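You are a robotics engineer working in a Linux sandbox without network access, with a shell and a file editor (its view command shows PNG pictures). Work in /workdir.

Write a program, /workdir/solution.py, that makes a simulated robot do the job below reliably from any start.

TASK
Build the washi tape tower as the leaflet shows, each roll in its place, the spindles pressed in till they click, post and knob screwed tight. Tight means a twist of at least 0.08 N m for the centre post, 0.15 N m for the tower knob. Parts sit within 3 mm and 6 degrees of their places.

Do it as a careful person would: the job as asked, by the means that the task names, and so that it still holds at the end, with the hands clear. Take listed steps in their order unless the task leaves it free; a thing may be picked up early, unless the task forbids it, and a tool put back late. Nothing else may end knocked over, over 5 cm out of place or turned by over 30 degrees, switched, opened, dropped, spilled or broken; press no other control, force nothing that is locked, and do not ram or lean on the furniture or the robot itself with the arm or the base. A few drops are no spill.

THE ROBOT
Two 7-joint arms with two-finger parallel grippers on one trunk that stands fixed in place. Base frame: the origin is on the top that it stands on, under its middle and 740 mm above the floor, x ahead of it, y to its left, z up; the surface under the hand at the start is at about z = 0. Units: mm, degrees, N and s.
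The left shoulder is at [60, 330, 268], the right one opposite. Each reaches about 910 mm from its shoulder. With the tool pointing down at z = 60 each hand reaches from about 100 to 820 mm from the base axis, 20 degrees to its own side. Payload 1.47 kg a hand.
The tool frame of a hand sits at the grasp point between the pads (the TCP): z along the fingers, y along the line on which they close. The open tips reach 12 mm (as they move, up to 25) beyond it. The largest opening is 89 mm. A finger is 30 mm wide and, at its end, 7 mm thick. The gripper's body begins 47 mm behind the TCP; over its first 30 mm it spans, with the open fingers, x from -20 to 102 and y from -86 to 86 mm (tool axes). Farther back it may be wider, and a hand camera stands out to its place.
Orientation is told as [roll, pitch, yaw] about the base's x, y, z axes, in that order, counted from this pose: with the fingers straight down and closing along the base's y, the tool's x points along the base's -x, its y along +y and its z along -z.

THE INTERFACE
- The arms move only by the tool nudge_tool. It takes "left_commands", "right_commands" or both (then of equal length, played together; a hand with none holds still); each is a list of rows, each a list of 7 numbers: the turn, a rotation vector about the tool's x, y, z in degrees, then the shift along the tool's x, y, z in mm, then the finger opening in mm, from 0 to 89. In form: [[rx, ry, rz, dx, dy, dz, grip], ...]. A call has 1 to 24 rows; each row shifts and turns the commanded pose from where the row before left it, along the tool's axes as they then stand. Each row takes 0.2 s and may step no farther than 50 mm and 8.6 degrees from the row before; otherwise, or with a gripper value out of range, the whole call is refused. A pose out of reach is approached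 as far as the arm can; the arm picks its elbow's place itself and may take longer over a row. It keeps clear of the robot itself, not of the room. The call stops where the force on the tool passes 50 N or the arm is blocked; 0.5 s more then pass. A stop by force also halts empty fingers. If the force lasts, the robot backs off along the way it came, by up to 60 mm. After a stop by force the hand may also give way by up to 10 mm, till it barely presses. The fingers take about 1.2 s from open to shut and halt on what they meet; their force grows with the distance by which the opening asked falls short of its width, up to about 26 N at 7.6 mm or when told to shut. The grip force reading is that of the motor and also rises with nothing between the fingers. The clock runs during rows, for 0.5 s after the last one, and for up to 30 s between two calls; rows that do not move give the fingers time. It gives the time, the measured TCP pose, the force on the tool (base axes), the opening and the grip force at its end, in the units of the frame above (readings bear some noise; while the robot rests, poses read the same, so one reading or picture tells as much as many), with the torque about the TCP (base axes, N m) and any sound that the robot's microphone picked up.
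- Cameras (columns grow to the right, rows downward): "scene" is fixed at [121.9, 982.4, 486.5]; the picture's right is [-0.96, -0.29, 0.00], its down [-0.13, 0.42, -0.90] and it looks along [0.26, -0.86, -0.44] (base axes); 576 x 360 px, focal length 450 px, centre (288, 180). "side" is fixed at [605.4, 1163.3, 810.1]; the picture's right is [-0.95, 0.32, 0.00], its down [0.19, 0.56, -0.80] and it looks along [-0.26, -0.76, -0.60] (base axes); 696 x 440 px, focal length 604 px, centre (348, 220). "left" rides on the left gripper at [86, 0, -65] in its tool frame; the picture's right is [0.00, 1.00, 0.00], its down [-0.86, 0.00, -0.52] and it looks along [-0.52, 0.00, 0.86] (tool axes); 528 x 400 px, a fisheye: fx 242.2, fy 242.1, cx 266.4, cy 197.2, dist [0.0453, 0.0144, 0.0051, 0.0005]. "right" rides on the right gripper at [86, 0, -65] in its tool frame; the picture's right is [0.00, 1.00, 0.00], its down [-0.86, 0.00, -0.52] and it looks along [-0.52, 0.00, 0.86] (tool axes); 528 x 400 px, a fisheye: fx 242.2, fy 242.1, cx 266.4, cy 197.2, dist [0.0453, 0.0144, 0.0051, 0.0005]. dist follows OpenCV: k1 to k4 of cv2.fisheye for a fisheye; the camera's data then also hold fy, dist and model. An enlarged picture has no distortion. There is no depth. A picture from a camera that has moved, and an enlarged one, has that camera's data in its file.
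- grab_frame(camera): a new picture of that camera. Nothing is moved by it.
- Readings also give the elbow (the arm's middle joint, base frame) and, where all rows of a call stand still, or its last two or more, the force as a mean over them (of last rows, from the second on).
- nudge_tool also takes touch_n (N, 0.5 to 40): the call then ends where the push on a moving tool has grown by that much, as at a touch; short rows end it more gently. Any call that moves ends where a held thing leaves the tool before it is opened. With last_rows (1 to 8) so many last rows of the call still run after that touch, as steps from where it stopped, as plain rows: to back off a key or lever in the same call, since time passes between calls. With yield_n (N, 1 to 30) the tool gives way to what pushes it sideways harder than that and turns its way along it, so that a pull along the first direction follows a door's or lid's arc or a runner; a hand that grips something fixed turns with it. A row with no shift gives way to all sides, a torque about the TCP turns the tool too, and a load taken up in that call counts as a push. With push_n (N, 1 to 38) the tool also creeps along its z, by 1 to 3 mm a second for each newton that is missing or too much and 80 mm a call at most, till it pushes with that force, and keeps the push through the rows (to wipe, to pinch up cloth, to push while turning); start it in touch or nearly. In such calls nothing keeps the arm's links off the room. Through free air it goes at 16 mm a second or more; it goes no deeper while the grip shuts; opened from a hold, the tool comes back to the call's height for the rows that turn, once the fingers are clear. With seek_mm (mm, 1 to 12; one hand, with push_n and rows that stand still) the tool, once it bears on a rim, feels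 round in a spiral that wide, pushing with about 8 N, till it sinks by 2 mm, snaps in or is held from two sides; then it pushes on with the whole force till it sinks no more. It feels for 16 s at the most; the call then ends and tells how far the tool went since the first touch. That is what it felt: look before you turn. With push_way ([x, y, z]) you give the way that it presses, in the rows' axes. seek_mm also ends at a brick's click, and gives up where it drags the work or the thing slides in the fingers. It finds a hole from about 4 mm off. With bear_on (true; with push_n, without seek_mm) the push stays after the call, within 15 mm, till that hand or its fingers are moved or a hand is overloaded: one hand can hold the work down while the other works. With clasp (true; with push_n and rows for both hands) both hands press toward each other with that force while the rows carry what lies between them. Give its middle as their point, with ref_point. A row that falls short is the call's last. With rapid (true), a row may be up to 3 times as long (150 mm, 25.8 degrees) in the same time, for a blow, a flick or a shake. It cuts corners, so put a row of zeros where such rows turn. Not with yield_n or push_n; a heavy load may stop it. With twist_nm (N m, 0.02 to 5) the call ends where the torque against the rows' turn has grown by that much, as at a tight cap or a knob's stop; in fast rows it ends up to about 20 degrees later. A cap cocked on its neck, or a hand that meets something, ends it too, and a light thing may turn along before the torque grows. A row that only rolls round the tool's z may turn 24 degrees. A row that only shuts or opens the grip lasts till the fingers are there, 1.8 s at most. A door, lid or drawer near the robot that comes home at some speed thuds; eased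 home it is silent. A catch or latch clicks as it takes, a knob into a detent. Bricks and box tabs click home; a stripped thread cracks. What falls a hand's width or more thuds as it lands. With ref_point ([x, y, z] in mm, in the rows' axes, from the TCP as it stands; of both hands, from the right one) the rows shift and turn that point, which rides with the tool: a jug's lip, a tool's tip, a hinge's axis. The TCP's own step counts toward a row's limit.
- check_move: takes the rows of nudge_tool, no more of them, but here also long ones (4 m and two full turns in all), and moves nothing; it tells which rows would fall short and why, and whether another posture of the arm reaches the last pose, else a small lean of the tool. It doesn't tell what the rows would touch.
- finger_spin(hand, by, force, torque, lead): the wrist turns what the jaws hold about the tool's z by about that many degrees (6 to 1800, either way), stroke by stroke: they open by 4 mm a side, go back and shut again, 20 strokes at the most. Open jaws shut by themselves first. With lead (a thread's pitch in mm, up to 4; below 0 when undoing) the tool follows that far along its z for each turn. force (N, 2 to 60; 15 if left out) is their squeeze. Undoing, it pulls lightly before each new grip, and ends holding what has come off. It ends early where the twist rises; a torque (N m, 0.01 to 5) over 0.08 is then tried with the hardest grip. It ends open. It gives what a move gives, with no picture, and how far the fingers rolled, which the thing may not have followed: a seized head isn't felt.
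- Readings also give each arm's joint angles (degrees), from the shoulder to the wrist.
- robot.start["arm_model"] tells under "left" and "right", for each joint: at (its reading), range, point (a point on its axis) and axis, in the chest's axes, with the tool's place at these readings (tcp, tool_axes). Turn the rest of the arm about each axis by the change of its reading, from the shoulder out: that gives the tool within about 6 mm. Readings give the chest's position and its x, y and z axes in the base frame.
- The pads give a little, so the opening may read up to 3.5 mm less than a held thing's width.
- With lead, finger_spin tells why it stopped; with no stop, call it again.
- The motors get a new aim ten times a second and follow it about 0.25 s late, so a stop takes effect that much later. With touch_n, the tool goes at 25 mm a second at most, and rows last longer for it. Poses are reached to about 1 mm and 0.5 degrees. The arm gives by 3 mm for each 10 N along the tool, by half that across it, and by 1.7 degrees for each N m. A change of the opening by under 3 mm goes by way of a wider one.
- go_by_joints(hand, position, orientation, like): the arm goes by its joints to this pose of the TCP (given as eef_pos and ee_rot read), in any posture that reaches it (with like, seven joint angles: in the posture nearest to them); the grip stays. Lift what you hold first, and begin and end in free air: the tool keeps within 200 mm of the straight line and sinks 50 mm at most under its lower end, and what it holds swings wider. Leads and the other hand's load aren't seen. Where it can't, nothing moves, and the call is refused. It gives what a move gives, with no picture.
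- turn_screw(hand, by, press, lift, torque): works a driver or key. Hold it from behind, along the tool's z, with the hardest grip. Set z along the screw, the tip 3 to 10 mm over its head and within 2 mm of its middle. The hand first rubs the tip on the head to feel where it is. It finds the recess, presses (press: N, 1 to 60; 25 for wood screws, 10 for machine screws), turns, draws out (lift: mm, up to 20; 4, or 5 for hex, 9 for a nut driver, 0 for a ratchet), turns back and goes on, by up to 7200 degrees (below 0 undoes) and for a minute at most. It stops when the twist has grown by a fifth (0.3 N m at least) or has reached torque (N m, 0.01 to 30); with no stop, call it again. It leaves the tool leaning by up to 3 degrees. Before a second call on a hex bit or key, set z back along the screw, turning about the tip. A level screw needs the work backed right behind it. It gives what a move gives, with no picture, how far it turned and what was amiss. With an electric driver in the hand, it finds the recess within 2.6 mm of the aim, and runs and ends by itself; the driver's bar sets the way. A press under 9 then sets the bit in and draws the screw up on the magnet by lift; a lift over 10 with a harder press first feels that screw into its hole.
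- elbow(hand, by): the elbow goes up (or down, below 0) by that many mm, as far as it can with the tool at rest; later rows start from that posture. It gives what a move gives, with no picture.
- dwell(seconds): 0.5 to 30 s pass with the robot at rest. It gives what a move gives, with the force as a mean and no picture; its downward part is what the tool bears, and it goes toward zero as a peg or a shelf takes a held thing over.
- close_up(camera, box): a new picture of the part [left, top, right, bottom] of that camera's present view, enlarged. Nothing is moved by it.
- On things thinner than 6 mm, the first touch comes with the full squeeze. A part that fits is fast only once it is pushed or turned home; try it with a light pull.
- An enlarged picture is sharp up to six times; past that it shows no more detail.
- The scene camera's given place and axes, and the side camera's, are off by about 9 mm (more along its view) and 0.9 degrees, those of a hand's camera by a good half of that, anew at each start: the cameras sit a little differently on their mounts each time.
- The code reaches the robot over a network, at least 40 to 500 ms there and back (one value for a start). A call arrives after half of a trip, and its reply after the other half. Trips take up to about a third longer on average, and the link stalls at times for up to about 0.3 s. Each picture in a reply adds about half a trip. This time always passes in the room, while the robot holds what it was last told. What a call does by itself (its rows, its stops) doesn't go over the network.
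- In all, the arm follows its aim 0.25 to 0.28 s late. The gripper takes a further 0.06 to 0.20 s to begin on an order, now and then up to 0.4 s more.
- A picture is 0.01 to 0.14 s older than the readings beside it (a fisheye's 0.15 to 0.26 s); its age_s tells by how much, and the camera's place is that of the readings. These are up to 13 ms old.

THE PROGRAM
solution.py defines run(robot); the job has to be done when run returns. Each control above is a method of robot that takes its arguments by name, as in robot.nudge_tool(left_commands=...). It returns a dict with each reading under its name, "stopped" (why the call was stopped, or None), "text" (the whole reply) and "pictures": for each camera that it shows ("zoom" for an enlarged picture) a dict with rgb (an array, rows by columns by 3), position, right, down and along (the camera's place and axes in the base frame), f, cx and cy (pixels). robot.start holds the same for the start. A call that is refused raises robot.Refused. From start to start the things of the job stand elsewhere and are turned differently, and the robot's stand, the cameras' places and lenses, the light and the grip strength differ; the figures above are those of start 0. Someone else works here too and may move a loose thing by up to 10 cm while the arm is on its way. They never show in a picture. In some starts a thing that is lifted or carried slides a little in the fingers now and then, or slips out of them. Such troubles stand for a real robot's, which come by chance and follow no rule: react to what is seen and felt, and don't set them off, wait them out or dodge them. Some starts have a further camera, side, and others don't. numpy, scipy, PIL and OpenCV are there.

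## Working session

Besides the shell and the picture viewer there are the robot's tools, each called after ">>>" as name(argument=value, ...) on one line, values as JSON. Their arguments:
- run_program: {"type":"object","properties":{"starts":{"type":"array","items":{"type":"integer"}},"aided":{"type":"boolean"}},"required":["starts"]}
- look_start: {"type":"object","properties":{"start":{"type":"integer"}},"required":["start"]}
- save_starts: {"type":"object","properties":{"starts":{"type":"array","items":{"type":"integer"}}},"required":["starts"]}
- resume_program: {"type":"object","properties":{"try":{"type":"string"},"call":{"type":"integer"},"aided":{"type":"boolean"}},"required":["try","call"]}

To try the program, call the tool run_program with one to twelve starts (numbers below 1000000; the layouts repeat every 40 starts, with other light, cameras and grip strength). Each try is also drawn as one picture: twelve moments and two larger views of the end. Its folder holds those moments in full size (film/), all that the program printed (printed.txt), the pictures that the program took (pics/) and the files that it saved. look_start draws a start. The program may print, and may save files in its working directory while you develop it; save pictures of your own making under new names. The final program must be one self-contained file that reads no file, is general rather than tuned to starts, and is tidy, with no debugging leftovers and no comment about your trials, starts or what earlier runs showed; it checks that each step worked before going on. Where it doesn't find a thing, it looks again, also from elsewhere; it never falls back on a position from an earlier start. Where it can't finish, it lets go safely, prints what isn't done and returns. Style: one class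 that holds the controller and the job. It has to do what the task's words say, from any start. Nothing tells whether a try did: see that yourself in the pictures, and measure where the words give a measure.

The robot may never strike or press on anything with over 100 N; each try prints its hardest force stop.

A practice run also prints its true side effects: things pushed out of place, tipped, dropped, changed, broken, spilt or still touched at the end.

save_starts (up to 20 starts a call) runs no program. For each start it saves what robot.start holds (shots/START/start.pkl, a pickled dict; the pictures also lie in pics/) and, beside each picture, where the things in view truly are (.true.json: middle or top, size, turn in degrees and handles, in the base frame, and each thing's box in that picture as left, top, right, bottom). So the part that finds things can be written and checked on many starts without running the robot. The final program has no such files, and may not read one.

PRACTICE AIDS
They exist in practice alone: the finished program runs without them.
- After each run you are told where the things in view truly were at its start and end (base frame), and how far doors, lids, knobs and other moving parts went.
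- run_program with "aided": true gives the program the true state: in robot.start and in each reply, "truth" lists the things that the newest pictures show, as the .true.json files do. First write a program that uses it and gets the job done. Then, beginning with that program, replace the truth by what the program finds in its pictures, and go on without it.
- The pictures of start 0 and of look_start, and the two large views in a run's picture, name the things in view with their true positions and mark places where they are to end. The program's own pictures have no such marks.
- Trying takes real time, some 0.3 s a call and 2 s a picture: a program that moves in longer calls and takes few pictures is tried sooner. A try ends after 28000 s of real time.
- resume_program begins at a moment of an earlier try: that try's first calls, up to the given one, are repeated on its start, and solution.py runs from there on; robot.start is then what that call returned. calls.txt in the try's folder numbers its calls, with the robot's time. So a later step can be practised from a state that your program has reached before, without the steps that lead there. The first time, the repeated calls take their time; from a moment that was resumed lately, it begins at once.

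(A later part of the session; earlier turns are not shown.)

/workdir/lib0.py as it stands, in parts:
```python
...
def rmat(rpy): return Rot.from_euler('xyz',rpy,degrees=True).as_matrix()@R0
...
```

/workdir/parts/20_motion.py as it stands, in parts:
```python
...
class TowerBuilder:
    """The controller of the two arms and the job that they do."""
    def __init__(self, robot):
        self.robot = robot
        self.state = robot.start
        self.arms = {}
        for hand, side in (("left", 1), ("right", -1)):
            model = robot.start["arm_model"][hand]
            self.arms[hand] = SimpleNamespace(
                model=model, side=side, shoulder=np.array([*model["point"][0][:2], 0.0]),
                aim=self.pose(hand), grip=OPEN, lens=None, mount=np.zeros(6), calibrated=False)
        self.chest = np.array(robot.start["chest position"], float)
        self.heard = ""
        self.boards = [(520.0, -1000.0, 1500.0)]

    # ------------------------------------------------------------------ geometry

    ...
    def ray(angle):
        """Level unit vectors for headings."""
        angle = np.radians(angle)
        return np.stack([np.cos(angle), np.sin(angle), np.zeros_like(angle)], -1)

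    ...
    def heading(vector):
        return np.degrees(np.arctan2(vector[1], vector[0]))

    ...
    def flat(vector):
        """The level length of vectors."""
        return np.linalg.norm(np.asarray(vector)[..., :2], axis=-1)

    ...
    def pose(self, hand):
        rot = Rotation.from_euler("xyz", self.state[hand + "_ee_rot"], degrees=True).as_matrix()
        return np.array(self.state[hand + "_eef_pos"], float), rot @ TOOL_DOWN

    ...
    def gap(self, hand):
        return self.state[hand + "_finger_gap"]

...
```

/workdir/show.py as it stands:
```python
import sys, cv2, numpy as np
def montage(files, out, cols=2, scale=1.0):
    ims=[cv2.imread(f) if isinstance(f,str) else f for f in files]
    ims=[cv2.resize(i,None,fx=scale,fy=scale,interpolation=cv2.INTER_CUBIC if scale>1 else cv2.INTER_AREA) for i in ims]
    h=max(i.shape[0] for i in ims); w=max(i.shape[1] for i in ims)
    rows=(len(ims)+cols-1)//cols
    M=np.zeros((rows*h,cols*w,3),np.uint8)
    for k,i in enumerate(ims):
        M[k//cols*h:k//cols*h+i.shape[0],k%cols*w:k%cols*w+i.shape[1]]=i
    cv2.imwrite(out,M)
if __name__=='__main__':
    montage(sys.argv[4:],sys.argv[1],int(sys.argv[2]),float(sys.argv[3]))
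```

View /workdir/v/a.png

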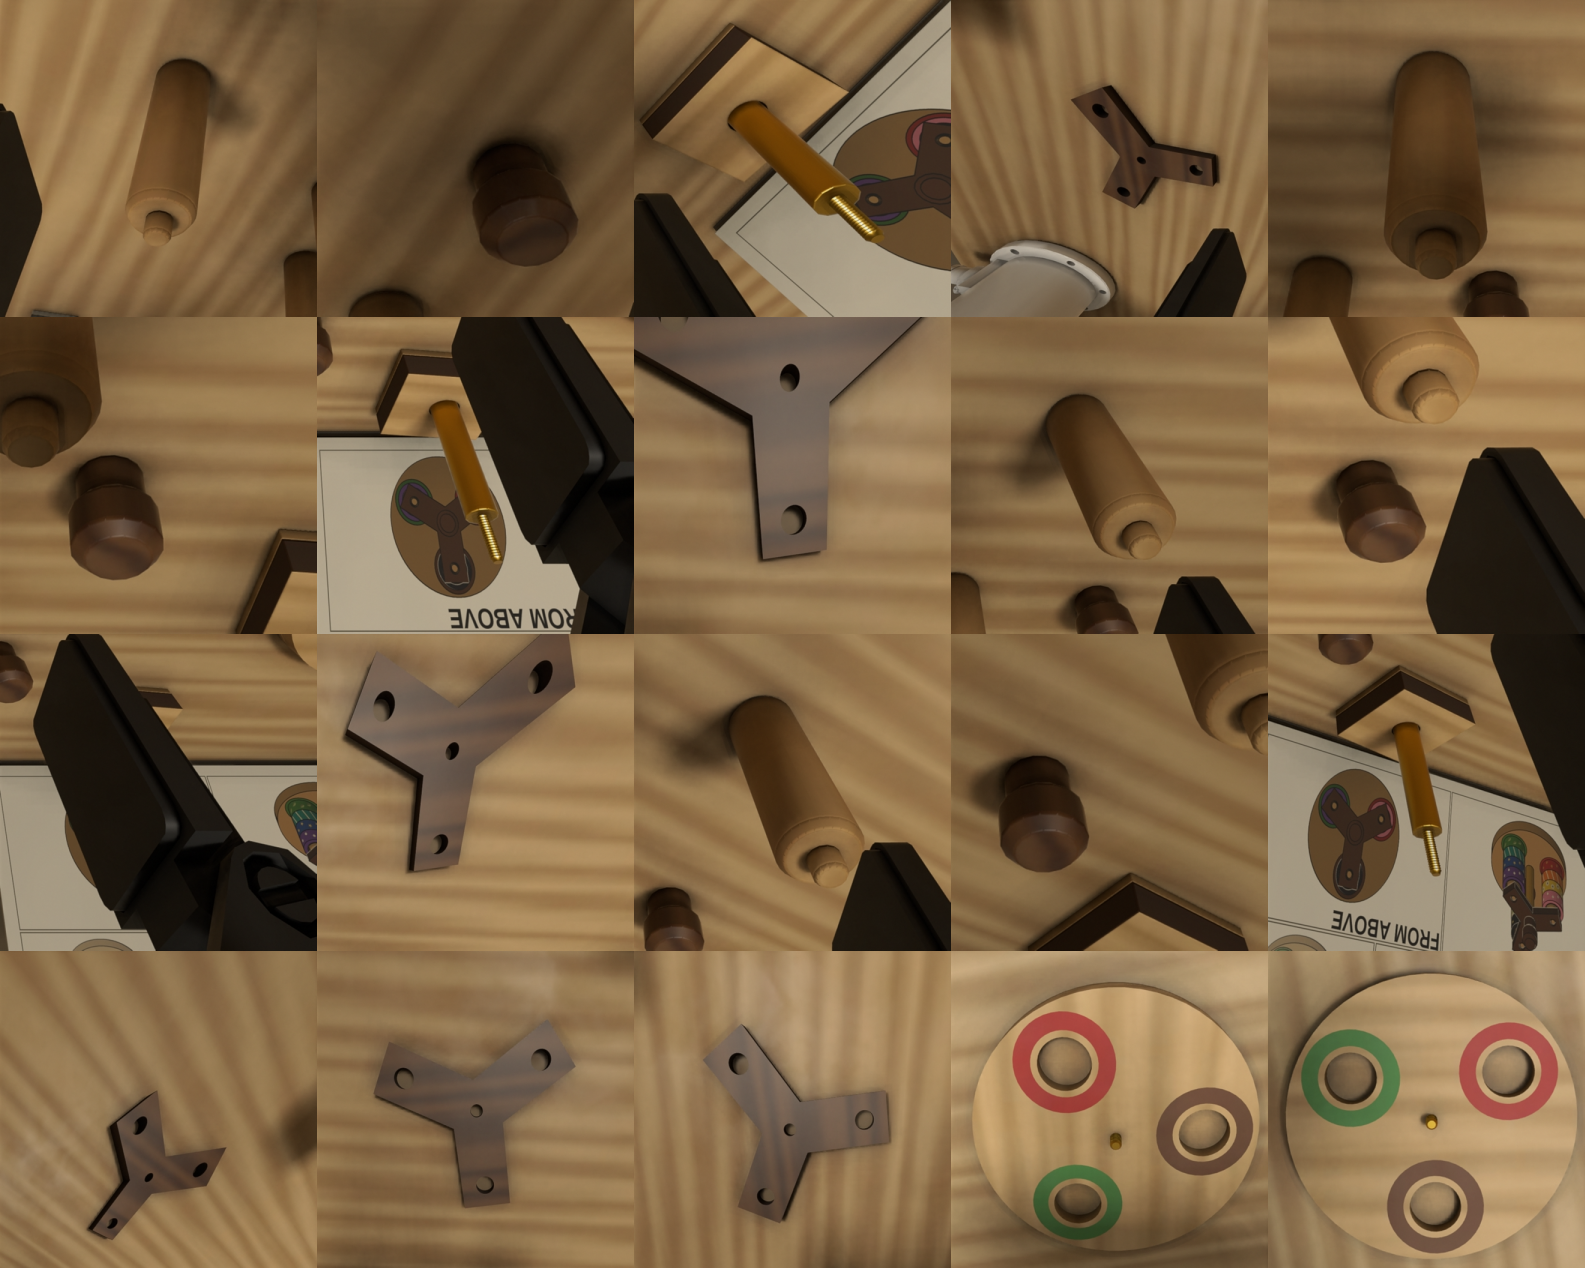

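```bash
cd /workdir && cat > parts/10_head.py <<'E'
"""Builds the washi tape tower of the leaflet.

The hand cameras are calibrated on the coloured rings of the base. Every part is then found
by matching its outline to the pictures, measured again in the fingers, and set in by touch.
Lengths are in mm and angles in degrees, in the robot's base frame unless told otherwise.
"""
from types import SimpleNamespace

import cv2
import numpy as np
from scipy.optimize import linear_sum_assignment
from scipy.spatial.transform import Rotation

UP = np.array([0.0, 0.0, 1.0])
TOOL_DOWN = np.diag([-1.0, 1.0, -1.0])
CAMERA_AT = np.array([86.0, 0.0, -65.0])
CAMERA_AXES = np.array([[0.0, 1.0, 0.0], [-0.856, 0.0, -0.517], [-0.517, 0.0, 0.856]]).T
OPEN = 89.0

# The turned parts as (radius, height), from the foot up.
PROFILES = {
    "base": [(74, 0), (74, 15), (3, 15), (3, 25)],
    "post": [(7.85, 0), (7.85, 66), (3, 66), (3, 84)],
    "spindle": [(13, 0), (13, 72), (11.5, 75), (5, 75), (5, 83)],
    "roll": [(21, 0), (21, 15), (16.5, 15), (15, 15)],
    "wide roll": [(21, 0), (21, 30), (16.5, 30), (15, 30)],
    "knob": [(11, 0), (11, 5), (9, 8), (13.8, 12), (13.8, 24), (9.5, 28)],
}
RING_CIRCLES = [(24.9, 15.45), (16.5, 15.45), (13.3, 15.0)]
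SOCKETS = 46.0 * np.array([[1.0, 0.0, 0.0], [-0.5, 0.866, 0.0], [-0.5, -0.866, 0.0]])
E
cat > parts/30_vision.py <<'E'
    # ------------------------------------------------------------------ shapes

    def circle(self, radius, height, centre=np.zeros(3)):
        """Rows of point, tangent and the normal of a face that must be in view."""
        angles = np.linspace(0.0, 360.0, int(np.clip(3.0 * radius, 12, 90)), endpoint=False)
        out = self.ray(angles)
        return np.hstack([centre + radius * out + height * UP, self.ray(angles + 90.0), 0.0 * out])

    def line(self, start, end, face=np.zeros(3)):
        length = np.linalg.norm(end - start)
        count = int(max(length / 2.5, 1))
        points = start + np.outer((np.arange(count) + 0.5) / count, end - start)
        return np.hstack([points, np.tile([*(end - start) / length, *face], (count, 1))])

    def make_shapes(self):
        """For each kind of thing its sharp edges, its turned sides and cylinders that fill it."""
        shapes = {}
        for kind, profile in PROFILES.items():
            spans = [(*low, *high) for low, high in zip(profile, profile[1:]) if high[1] > low[1]]
            shapes[kind] = SimpleNamespace(
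                edges=[self.circle(*corner) for corner in profile],
                sides=[(r0, z0, z1) for r0, z0, r1, z1 in spans if r0 == r1],
                solids=[(0.0, 0.0, min(r0, r1), z0, z1) for r0, z0, r1, z1 in spans])
        shapes["base"].edges += [self.circle(*ring, socket) for socket in SOCKETS for ring in RING_CIRCLES]
        plate = shapes["plate"] = SimpleNamespace(edges=[self.circle(3.7, 9.0)], sides=[], solids=[])
        for socket in SOCKETS:
            out = socket / 46.0
            side = np.cross(UP, out)
            corners = [along * out + across * side
                       for along, across in ((8.66, -15), (60, -15), (60, 15), (8.66, 15))]
            for start, end in zip(corners, corners[1:]):
                plate.edges += [self.line(start + 9.0 * UP, end + 9.0 * UP),
                                self.line(start, end, np.cross(end - start, UP))]
            plate.edges.append(self.circle(5.7, 9.0, socket))
            plate.solids += [(*(along * out[:2]), 15.0, 0.0, 9.0) for along in (10.0, 28.0, 45.0)]
        for shape in shapes.values():
            shape.edges = np.vstack(shape.edges)
        shapes["holder"] = SimpleNamespace(solids=[(0.0, 0.0, 40.0, 0.0, 16.0)])
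        shapes["column"] = SimpleNamespace(solids=[(0.0, 0.0, 64.0, 0.0, 15.0), (0.0, 0.0, 50.0, 0.0, 330.0)])
        return shapes

    @staticmethod
    def thing(kind, pos, rot=np.eye(3), name=None):
        return SimpleNamespace(kind=kind, name=name or kind, pos=np.array(pos, float), rot=rot)

    @staticmethod
    def tips(gap):
        """How far the finger tips reach beyond the TCP."""
        return np.interp(gap, [16, 26, 42, 58, 74, 89], [25.0, 24.8, 23.6, 21.2, 17.5, 12.0])

    def hand_boxes(self, gap):
        """The hand as boxes in the tool frame: rows of lower and upper corners."""
        tip, half = self.tips(gap), gap / 2.0
        finger = [(-15.5, half, tip - 42, 15.5, half + 7, tip), (-9, half, tip - 50, 9, half + 13, tip - 9),
                  (-14, half, -48, 14, half + 30, tip - 45), (-14, 0, -80, 14, half + 47, -44)]
        mirrored = [(x0, -y1, z0, x1, -y0, z1) for x0, y0, z0, x1, y1, z1 in finger]
        body = [(-24, -50, -100, 24, 50, -47), (-37, -50, -200, 37, 50, -100), (-55, -25, -119, -32, 25, -82),
                (30, -15, -99, 112, 15, -65)]
        return np.array(finger + mirrored + body, float)

    # ------------------------------------------------------------------ pictures

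    def view(self, hand, picture):
        """A picture with the camera and the hand as they stood when it was taken."""
        return SimpleNamespace(
            hand=hand, rgb=None if "rgb" not in picture else picture["rgb"],
            origin=np.array(picture["position"], float),
            axes=np.array([picture["right"], picture["down"], picture["along"]], float).T,
            focal=np.array([picture["f"], picture.get("fy", picture["f"])]),
            centre=np.array([picture["cx"], picture["cy"]]), dist=picture.get("dist"),
            tool=self.pose(hand), gap=self.gap(hand))

    def camera(self, view):
        """The place and axes of a view's camera, corrected for the error of its mount."""
        mount = self.arms[view.hand].mount
        return view.origin + view.axes @ mount[:3], view.axes @ self.turn(mount[3:])

    def project(self, view, points):
        origin, axes = self.camera(view)
        local = (points - origin) @ axes
        if view.dist is None:
            scale = 1.0 / np.maximum(local[..., 2], 1e-3)
        else:
            radius = self.flat(local) + 1e-9
            angle = np.arctan2(radius, local[..., 2])
            scale = angle * np.polyval([*view.dist[::-1], 1.0], angle ** 2) / radius
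        return (view.centre + view.focal * local[..., :2] * scale[..., None]).astype(np.float32)

    def sample(self, view, points):
        """The picture's colours at an array of points with two leading axes."""
        if not hasattr(view, "smooth"):
            view.smooth = cv2.GaussianBlur(view.rgb.astype(np.float32), (0, 0), 0.6 if view.dist is not None else 1.0)
        return cv2.remap(view.smooth, self.project(view, points), None, cv2.INTER_LINEAR,
                         borderMode=cv2.BORDER_REPLICATE)

    def visible(self, view, points, things=()):
        """Which points are in the picture and hidden neither by the fingers nor by things."""
        eye = self.camera(view)[0]
        pixels = self.project(view, points)
        seen = ((pixels > 4) & (pixels < np.array(view.rgb.shape[1::-1]) - 5)).all(-1)
        if view.dist is not None:
            seen &= self.flat(pixels - view.centre) < 1.1 * view.focal[0]
        pos, rot = view.tool
        start, way = (eye - pos) @ rot, (points - eye) @ rot + 1e-9
        for box in self.hand_boxes(view.gap)[:9]:
            low, high = (box[:3] - 0.7 - start) / way, (box[3:] + 0.7 - start) / way
            enter, leave = np.minimum(low, high).max(-1), np.maximum(low, high).min(-1)
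            seen &= (enter > leave) | (enter > 0.99) | (leave < 0.0)
        for thing in things:
            start, way = (eye - thing.pos) @ thing.rot, (points - eye) @ thing.rot + 1e-9
            for x, y, radius, bottom, top in self.shapes[thing.kind].solids:
                low, high = (bottom + 0.2 - start[2]) / way[..., 2], (top - 0.2 - start[2]) / way[..., 2]
                enter, leave = np.maximum(np.minimum(low, high), 0.0), np.minimum(np.maximum(low, high), 1.0)
                off = start[:2] - (x, y)
                nearest = np.clip(-way[..., :2] @ off / self.flat(way) ** 2, enter, leave)
                seen &= (enter > leave) | (self.flat(off + nearest[..., None] * way[..., :2]) > radius - 0.25)
        return seen

    def outline(self, view, things, others):
        """Visible points on the edges of things, and across each edge a unit step in view."""
        eye = self.camera(view)[0]
        points, tangents = [], []
        for thing in things:
            shape, start = self.shapes[thing.kind], (eye - thing.pos) @ thing.rot
            rows = [shape.edges[np.einsum("ij,ij->i", shape.edges[:, 6:], start - shape.edges[:, :3]) >= 0.0]]
            for radius, bottom, top in shape.sides:
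                if self.flat(start) > radius + 1.0:
                    spread = np.degrees(np.arccos(radius / self.flat(start)))
                    for out in radius * self.ray(self.heading(start) + np.array([-spread, spread])):
                        rows.append(self.line(out + bottom * UP, out + top * UP))
            rows = np.vstack(rows)
            points.append(thing.pos + rows[:, :3] @ thing.rot.T)
            tangents.append(rows[:, 3:6] @ thing.rot.T)
        points, tangents = np.vstack(points), np.vstack(tangents)
        across = np.cross(points - eye, tangents)
        seen = self.visible(view, points, [*things, *others])
        return points[seen], (across / np.linalg.norm(across, axis=1, keepdims=True))[seen]

    def edge_profiles(self, view, points, across, offsets):
        """How strong an edge is, from 0 to 1, at these offsets across each point."""
        pixel = np.median(np.linalg.norm(points - view.origin, axis=1)) / view.focal[0]
        colours = self.sample(view, points[:, None] + across[:, None] * offsets[:, None])
        half = max(int(round(1.0 * pixel / (offsets[1] - offsets[0]))), 1)
        padded = np.pad(colours, ((0, 0), (half, half), (0, 0)), mode="edge")
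        change = np.linalg.norm(padded[:, 2 * half:] - padded[:, :-2 * half], axis=2)
        change /= colours.mean(2) + 25.0
        return change / (change + 0.12), pixel

    def match(self, views, things, spread, others=(), axes=np.eye(3), search=True):
        """Moves things as one body till their outline lies on the edges in the pictures.

        spread tells how far each of three shifts and three turns about axes may be off, and
        with six more numbers the same for the camera's mount. Returns how good the match is.
        """
        spread = np.r_[spread, np.zeros(12 - len(spread))]
        free = spread > 0
        random = np.random.default_rng(0)
        total, quality = np.zeros(free.sum()), 0.0
        for stage in range(3):
            pivot, slopes, profiles, pixels = things[0].pos, [], [], []
            reach = 2.5 * spread[:3].max() + 2.0 if search and stage == 0 else 3.0
            offsets = np.arange(-reach, reach + 0.01, 0.1)
            for view in views:
                points, across = self.outline(view, things, others)
                if len(points) < 8:
                    continue
                eye, eye_axes = self.camera(view)
                slopes.append(np.hstack([
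                    across @ axes, np.radians(np.cross(points - pivot, across)) @ axes,
                    -across @ view.axes, -np.radians(np.cross(points - eye, across)) @ eye_axes])[:, free])
                profile, pixel = self.edge_profiles(view, points, across, offsets)
                profiles.append(profile)
                pixels.append(np.full(len(points), max(pixel, 0.2)))
            if not slopes:
                return 0.0
            slopes, profiles, pixels = np.vstack(slopes), np.vstack(profiles), np.concatenate(pixels)
            step = np.zeros(free.sum())
            if search and stage == 0:
                some = random.permutation(len(slopes))[:400]
                for scale in (1.0, 0.4, 0.15):
                    trials = step + scale * spread[free] * random.uniform(-2.0, 2.0, (1500, len(step)))
                    index = np.clip(np.rint((trials @ slopes[some].T + reach) / 0.1), 0, len(offsets) - 1)
                    step = trials[profiles[some, index.astype(int)].mean(1).argmax()]
            peaks = np.zeros_like(profiles)
            inner = profiles[:, 1:-1]
            peaks[:, 1:-1] = inner * ((inner >= profiles[:, :-2]) & (inner > profiles[:, 2:]))
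            for width in (2.5, 1.8, 1.3, 1.3):
                miss = (offsets - (slopes @ step)[:, None]) / (width * pixels[:, None])
                scores = peaks * np.exp(-0.5 * miss ** 2)
                weights = (scores.max(1) / pixels) ** 2
                prior = 1.0 / spread[free] ** 2
                step = np.linalg.solve((slopes.T * weights) @ slopes + np.diag(prior),
                                       slopes.T @ (weights * offsets[scores.argmax(1)]) - prior * total)
            total += step
            quality = scores.max(1).mean()
            change = np.zeros(12)
            change[free] = step
            self.arms[views[0].hand].mount += change[6:]
            turn = self.turn(axes @ change[3:6])
            for thing in things:
                thing.pos, thing.rot = pivot + turn @ (thing.pos - pivot) + axes @ change[:3], turn @ thing.rot
        return quality

E
python3 - <<'E'
s=open('/workdir/parts/20_motion.py').read()
s=s.replace('''        self.boards = [(520.0, -1000.0, 1500.0)]
''','''        self.boards = [(520.0, -1000.0, 1500.0)]
        self.shapes = self.make_shapes()
''')
open('/workdir/parts/20_motion.py','w').write(s)
E
cat > harness.py <<'E'
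import pickle,glob,json,numpy as np,cv2,time,types,sys
from types import SimpleNamespace
from show import montage
def load():
    src=''.join(open(f).read() for f in sorted(glob.glob('/workdir/parts/*.py')))
    open('/workdir/built.py','w').write(src)
    import importlib,built; importlib.reload(built); return built
S=load()
def builder(n=0):
    return S.TowerBuilder(SimpleNamespace(start=pickle.load(open(f'/workdir/shots/{n if n<28 else 0}/start.pkl','rb'))))
def toview(b,p,hand='left',gap=88.8):
    v=b.view(p.get('hand',hand),p); v.tag=p['tag']; v.gap=gap
    if 'rot' in p:
        from lib0 import rmat
        v.tool=(np.array(p['tcp']),rmat(p['rot']))
    else: v.tool=p['tcp']
    return v
def truth(n):
    T={}
    for f in glob.glob(f'/workdir/shots/{n}/pics/*.true.json'):
        for t in json.load(open(f))['things']: T[(t['name'],tuple(t['centre']))]=t
    return list(T.values())
def draw(b,v,things,others=(),k=1,col=(0,255,255)):
    im=cv2.resize(v.rgb[...,::-1],None,fx=k,fy=k,interpolation=cv2.INTER_CUBIC)
    if things:
        P,_=b.outline(v,things,others)
        for u in b.project(v,P): cv2.circle(im,tuple(np.rint((u+.5)*k-.5).astype(int).tolist()),0 if k==1 else 1,col,-1)
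    return im
E
cat > t1.py <<'E'
from harness import *
np.set_printoptions(precision=2,suppress=True,linewidth=150)
b=builder(0)
P=pickle.load(open('runs/005_start0/pics.pkl','rb'))
for h in('right','left'):
    V=[toview(b,p) for p in P if p['hand']==h and p['tag']=='base' and 'model' not in p]
    rows=[];rhs=[]
    t=time.time()
    for v in V:
        base=b.thing('base',[370,115,0],b.turn([0,0,126]))
        q=b.match([v],[base],[5,5,5,0,0,2]); print(base.pos,round(b.heading(base.rot[:,0]),2),round(q,2))
        rows.append(np.hstack([v.axes,-np.eye(3)[:,:2]])); rhs.append(-base.pos)
    x=np.linalg.lstsq(np.vstack(rows),np.concatenate(rhs),rcond=None)[0]
    b.arms[h].mount[:3]=x[:3]; base.pos=np.r_[x[3:],0]; print(x)
    for i in range(2):
        q=b.match(V,[base],[2,2,0,0,0,1,4,4,4,.6,.6,.6],search=False); print(q,base.pos,b.heading(base.rot[:,0]),b.arms[h].mount)
    print(time.time()-t)
print(pickle.load(open('cal_start0.pkl','rb')))
ims=[draw(b,V[0],[base])]
for tag,kind,pos in(('part328','spindle',[328,-130,0]),('part415','knob',[435,-103,0]),('part493','post',[493,-18,4]),('plate','plate',[178,-109,0])):
    V=[toview(b,p) for p in P if p['tag']==tag and 'model' not in p]
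    for v in V:
        th=b.thing(kind,np.array(pos)+[2,-2,0],b.turn([0,0,-83]))
        q=b.match([v],[th],[3,3,0,0,0,3*(kind=='plate')]); print(kind,th.pos,round(b.heading(th.rot[:,0]),2),round(q,2))
        ims.append(draw(b,v,[th]))
montage(ims,'v/a.png',4,0.9)
E
python3 t1.py
```

```text
[364.81 118.8    3.03] 124.82 0.72
[366.64 118.74   4.79] 124.82 0.74
[367.19 120.38   3.98] 124.84 0.74
[369.73 120.76   3.19] 124.83 0.72
[371.03 117.34   4.75] 124.83 0.73
[371.97 118.54   3.33] 124.83 0.71
[ -1.63   1.54   4.69 368.26 117.1 ]
0.7213668735174603 [368.25 117.09   0.  ] 124.69705579615099 [-1.54  0.44  4.81 -0.23 -0.02  0.13]
0.7214852161311525 [368.25 117.09   0.  ] 124.69564371689181 [-1.54  0.43  4.81 -0.23 -0.02  0.13]
1.6555347442626953
[370.5  108.93  -3.22] 124.52 0.73
[368.33 108.87  -4.29] 124.57 0.75
[374.94 112.86  -3.93] 124.53 0.75
[375.44 119.93  -3.48] 124.51 0.72
[372.14 124.12  -4.41] 124.55 0.74
[370.88 124.64  -3.37] 124.49 0.71
[  8.12  -0.94  -4.43 367.4  117.01]
0.7210261267772974 [367.38 117.01   0.  ] 124.90098418769185 [ 7.28  0.29 -4.61  0.26  0.17 -0.34]
0.7211761441216564 [367.38 117.01   0.  ] 124.90388733357743 [ 7.28  0.3  -4.61  0.26  0.17 -0.34]
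1.5626683235168457
{'right': array([-1.56,  0.53,  4.91, -0.21, -0.02,  0.06]), 'left': array([ 7.24,  0.33, -4.28,  0.26,  0.18, -0.35])}
spindle [ 328.08 -130.84    0.  ] -83.0 0.5
spindle [ 328.99 -129.9     0.  ] -83.0 0.47
spindle [ 328.48 -129.79    0.  ] -83.0 0.56
spindle [ 328.23 -129.27    0.  ] -83.0 0.59
knob [ 437.05 -105.32    0.  ] -83.0 0.45
knob [ 438.03 -102.89    0.  ] -83.0 0.48
knob [ 437.75 -102.44    0.  ] -83.0 0.49
knob [ 437.02 -101.77    0.  ] -83.0 0.47
post [494.52 -18.69   4.  ] -83.0 0.56
post [493.76 -18.74   4.  ] -83.0 0.5
post [495. -20.   4.] -83.0 0.0
post [493.13 -19.03   4.  ] -83.0 0.56
plate [ 175.3  -106.38    0.  ] -89.46 0.14
plate [ 176.41 -106.21    0.  ] -89.05 0.13
```

View /workdir/v/a.png

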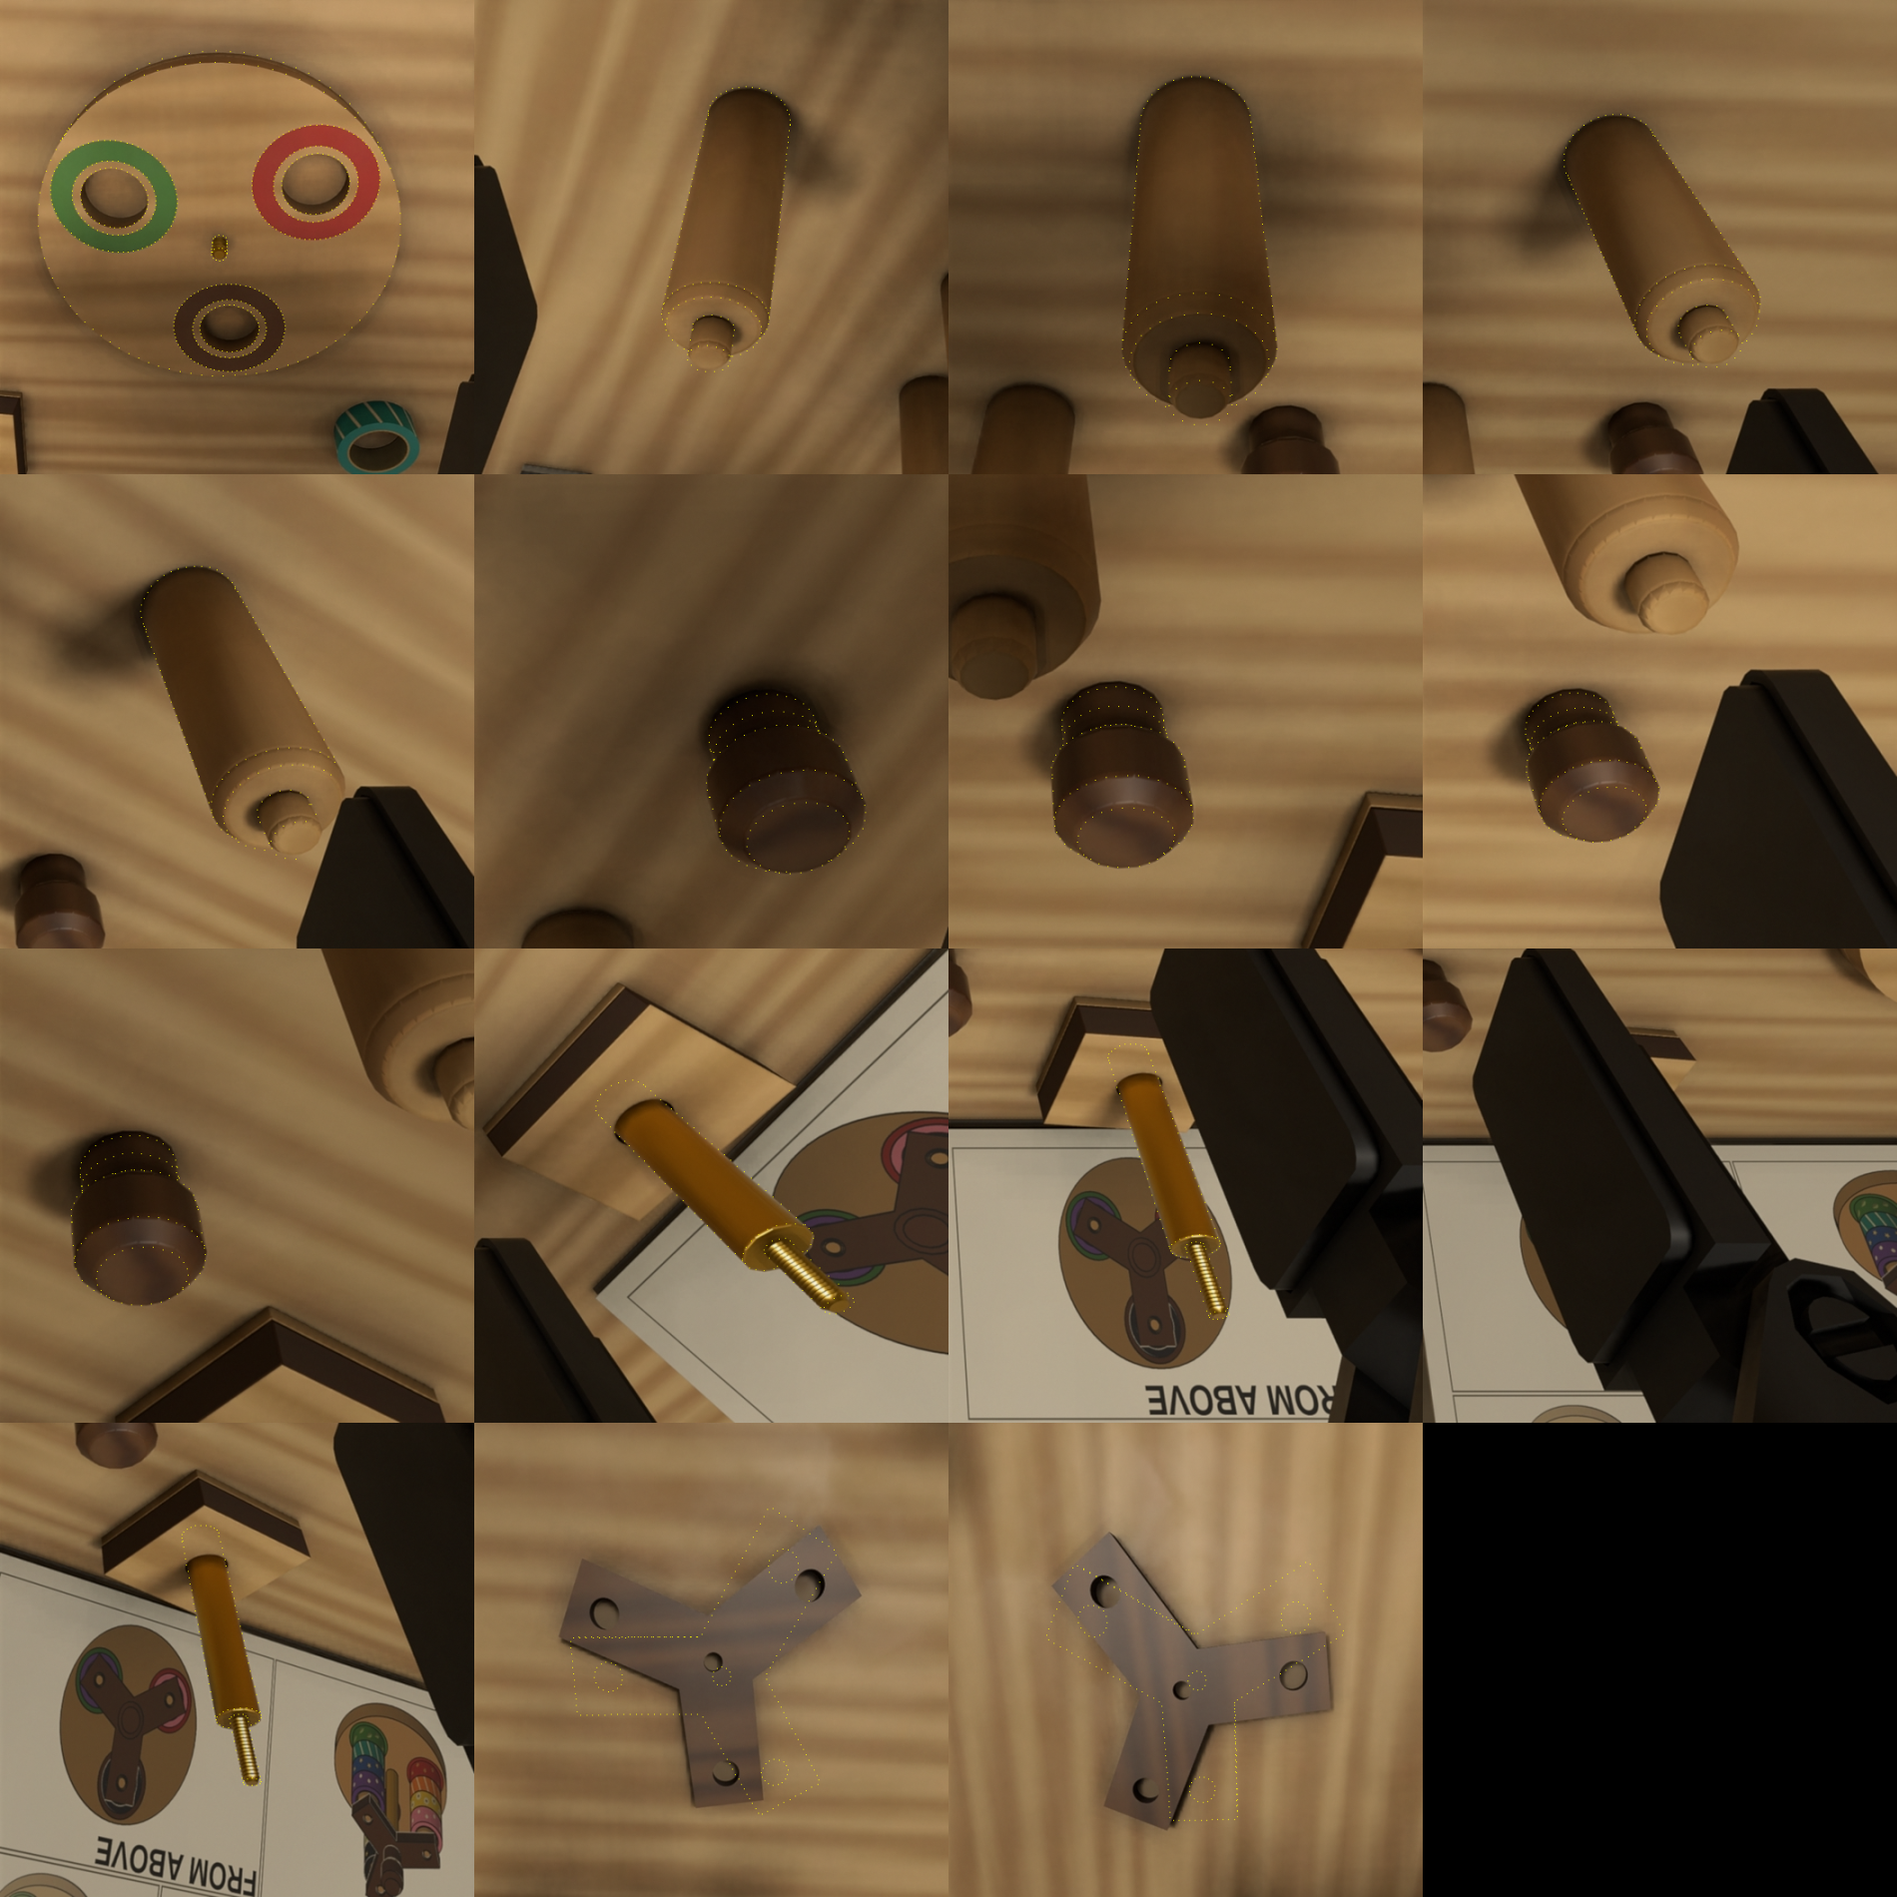

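```bash
cd /workdir && cat > t2.py <<'E'
from harness import *
np.set_printoptions(precision=2,suppress=True,linewidth=150)
b=builder(0)
P=pickle.load(open('runs/005_start0/pics.pkl','rb'))
b.arms['right'].mount=np.array([-1.54,0.43,4.81,-0.23,-0.02,0.13])
def tune(kind,V,th,prof):
    S.PROFILES[kind]=prof; b.shapes=b.make_shapes()
    for it in range(2):
        q=b.match(V,[th],[2,2,0,0,0,0]); print(kind,th.pos,round(q,3))
        new=[]
        for r,z in S.PROFILES[kind]:
            best=[]
            for dr in np.arange(-1.5,1.51,.1):
              sc=np.zeros(31)
              for v in V:
                c=b.circle(r,z); pts=th.pos+c[:,:3]; seen=b.visible(v,pts,[th])
                if seen.sum()<3: continue
                c=b.circle(r,z)[seen]; out=np.cross(c[:,3:6],S.UP)
                eye=b.camera(v)[0]; pts=th.pos+c[:,:3]; ac=np.cross(pts-eye,c[:,3:6]); ac/=np.linalg.norm(ac,axis=1,keepdims=True)
                off=np.arange(-4,4.01,.05); pr,_=b.edge_profiles(v,pts,ac,off)
                for k,dz in enumerate(np.arange(-1.5,1.51,.1)):
                    s=(ac*out).sum(1)*dr+ac[:,2]*dz
                    sc[k]+=pr[np.arange(len(s)),np.rint((s+4)/.05).astype(int)].mean()/len(V)
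              best.append(sc)
            best=np.array(best); i,k=np.unravel_index(best.argmax(),best.shape)
            new.append((round(r-1.5+.1*i,1),round(z-1.5+.1*k,1),round(best.max(),2)))
        print(np.array(new).tolist()); break
    for v in V:
        t=b.thing(kind,th.pos+[1,1,0]); q=b.match([v],[t],[2,2,0,0,0,0]); print('   ',t.pos-th.pos,round(q,2))
    return [draw(b,v,[th],k=1) for v in V]
ims=[]
for tag,kind,pos,prof in(('part328','spindle',[328,-130,0],[(13,0),(13,72),(11.5,75),(5,75),(5,81),(3.6,83)]),('part415','knob',[437,-103,0],[(11, 0), (11, 5), (9, 8), (13.8, 12), (13.8, 24), (9.5, 28)]),('part493','post',[493,-18,4],[(7.85, 0), (7.85, 66), (3, 66), (3, 83),(2,84)])):
    V=[toview(b,p) for p in P if p['tag']==tag and 'model' not in p]
    ims+=tune(kind,V,b.thing(kind,pos),prof)
V=[toview(b,p) for p in P if p['tag'] in('plate','part178') and 'model' not in p]
th=b.thing('plate',[180,-105,0],b.turn([0,0,-113])); print(b.match(V,[th],[4,4,0,0,0,4]),th.pos,b.heading(th.rot[:,0]))
for v in V:
    t=b.thing('plate',th.pos+[1,1,0],th.rot); q=b.match([v],[t],[2,2,0,0,0,2]); print('   ',t.pos-th.pos,round(b.heading(t.rot[:,0]),2),round(q,2))
montage([ims[i] for i in(1,2,5,6,8)]+[draw(b,V[1],[th])],'v/a.png',3,1.1)
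E
python3 t2.py
```

```text
spindle [ 328.   -129.93    0.  ] 0.429
[[12.8, 1.0, 0.74], [12.9, 72.5, 0.54], [11.4, 75.1, 0.5], [5.0, 75.6, 0.75], [4.4, 82.5, 0.51], [4.5, 82.9, 0.53]]
    [ 0.11 -1.02  0.  ] 0.5
    [1.06 0.02 0.  ] 0.5
    [0.53 0.16 0.  ] 0.54
    [0.23 0.64 0.  ] 0.58
knob [ 437.7  -102.58    0.  ] 0.335
[[11.1, -1.1, 0.63], [11.3, 6.5, 0.35], [10.5, 9.2, 0.47], [13.5, 11.8, 0.47], [13.8, 24.3, 0.52], [10.0, 27.7, 0.46]]
    [-0.69 -2.77  0.  ] 0.44
    [ 0.33 -0.31  0.  ] 0.48
    [0.02 0.14 0.  ] 0.5
    [-0.68  0.8   0.  ] 0.46
post [493.94 -18.48   4.  ] 0.536
[[9.4, -1.5, 0.15], [8.0, 65.9, 0.55], [1.6, 65.9, 0.58], [1.5, 84.3, 0.54], [0.6, 82.5, 0.54]]
    [ 0.89 -0.3   0.  ] 0.57
    [1.21 0.46 0.  ] 0.54
    [1. 1. 0.] 0.0
    [-0.58 -0.32  0.  ] 0.59
0.710516811712914 [ 170.03 -109.88    0.  ] -112.59274159379322
    [-0.06 -0.12  0.  ] -112.62 0.8
    [0.16 0.22 0.  ] -112.67 0.71
    [-0.16  0.16  0.  ] -112.57 0.75
    [-0.26  0.46  0.  ] -112.67 0.81
    [-0.18 -0.09  0.  ] -112.7 0.62
    [ 0.2  -0.19  0.  ] -112.64 0.65
```

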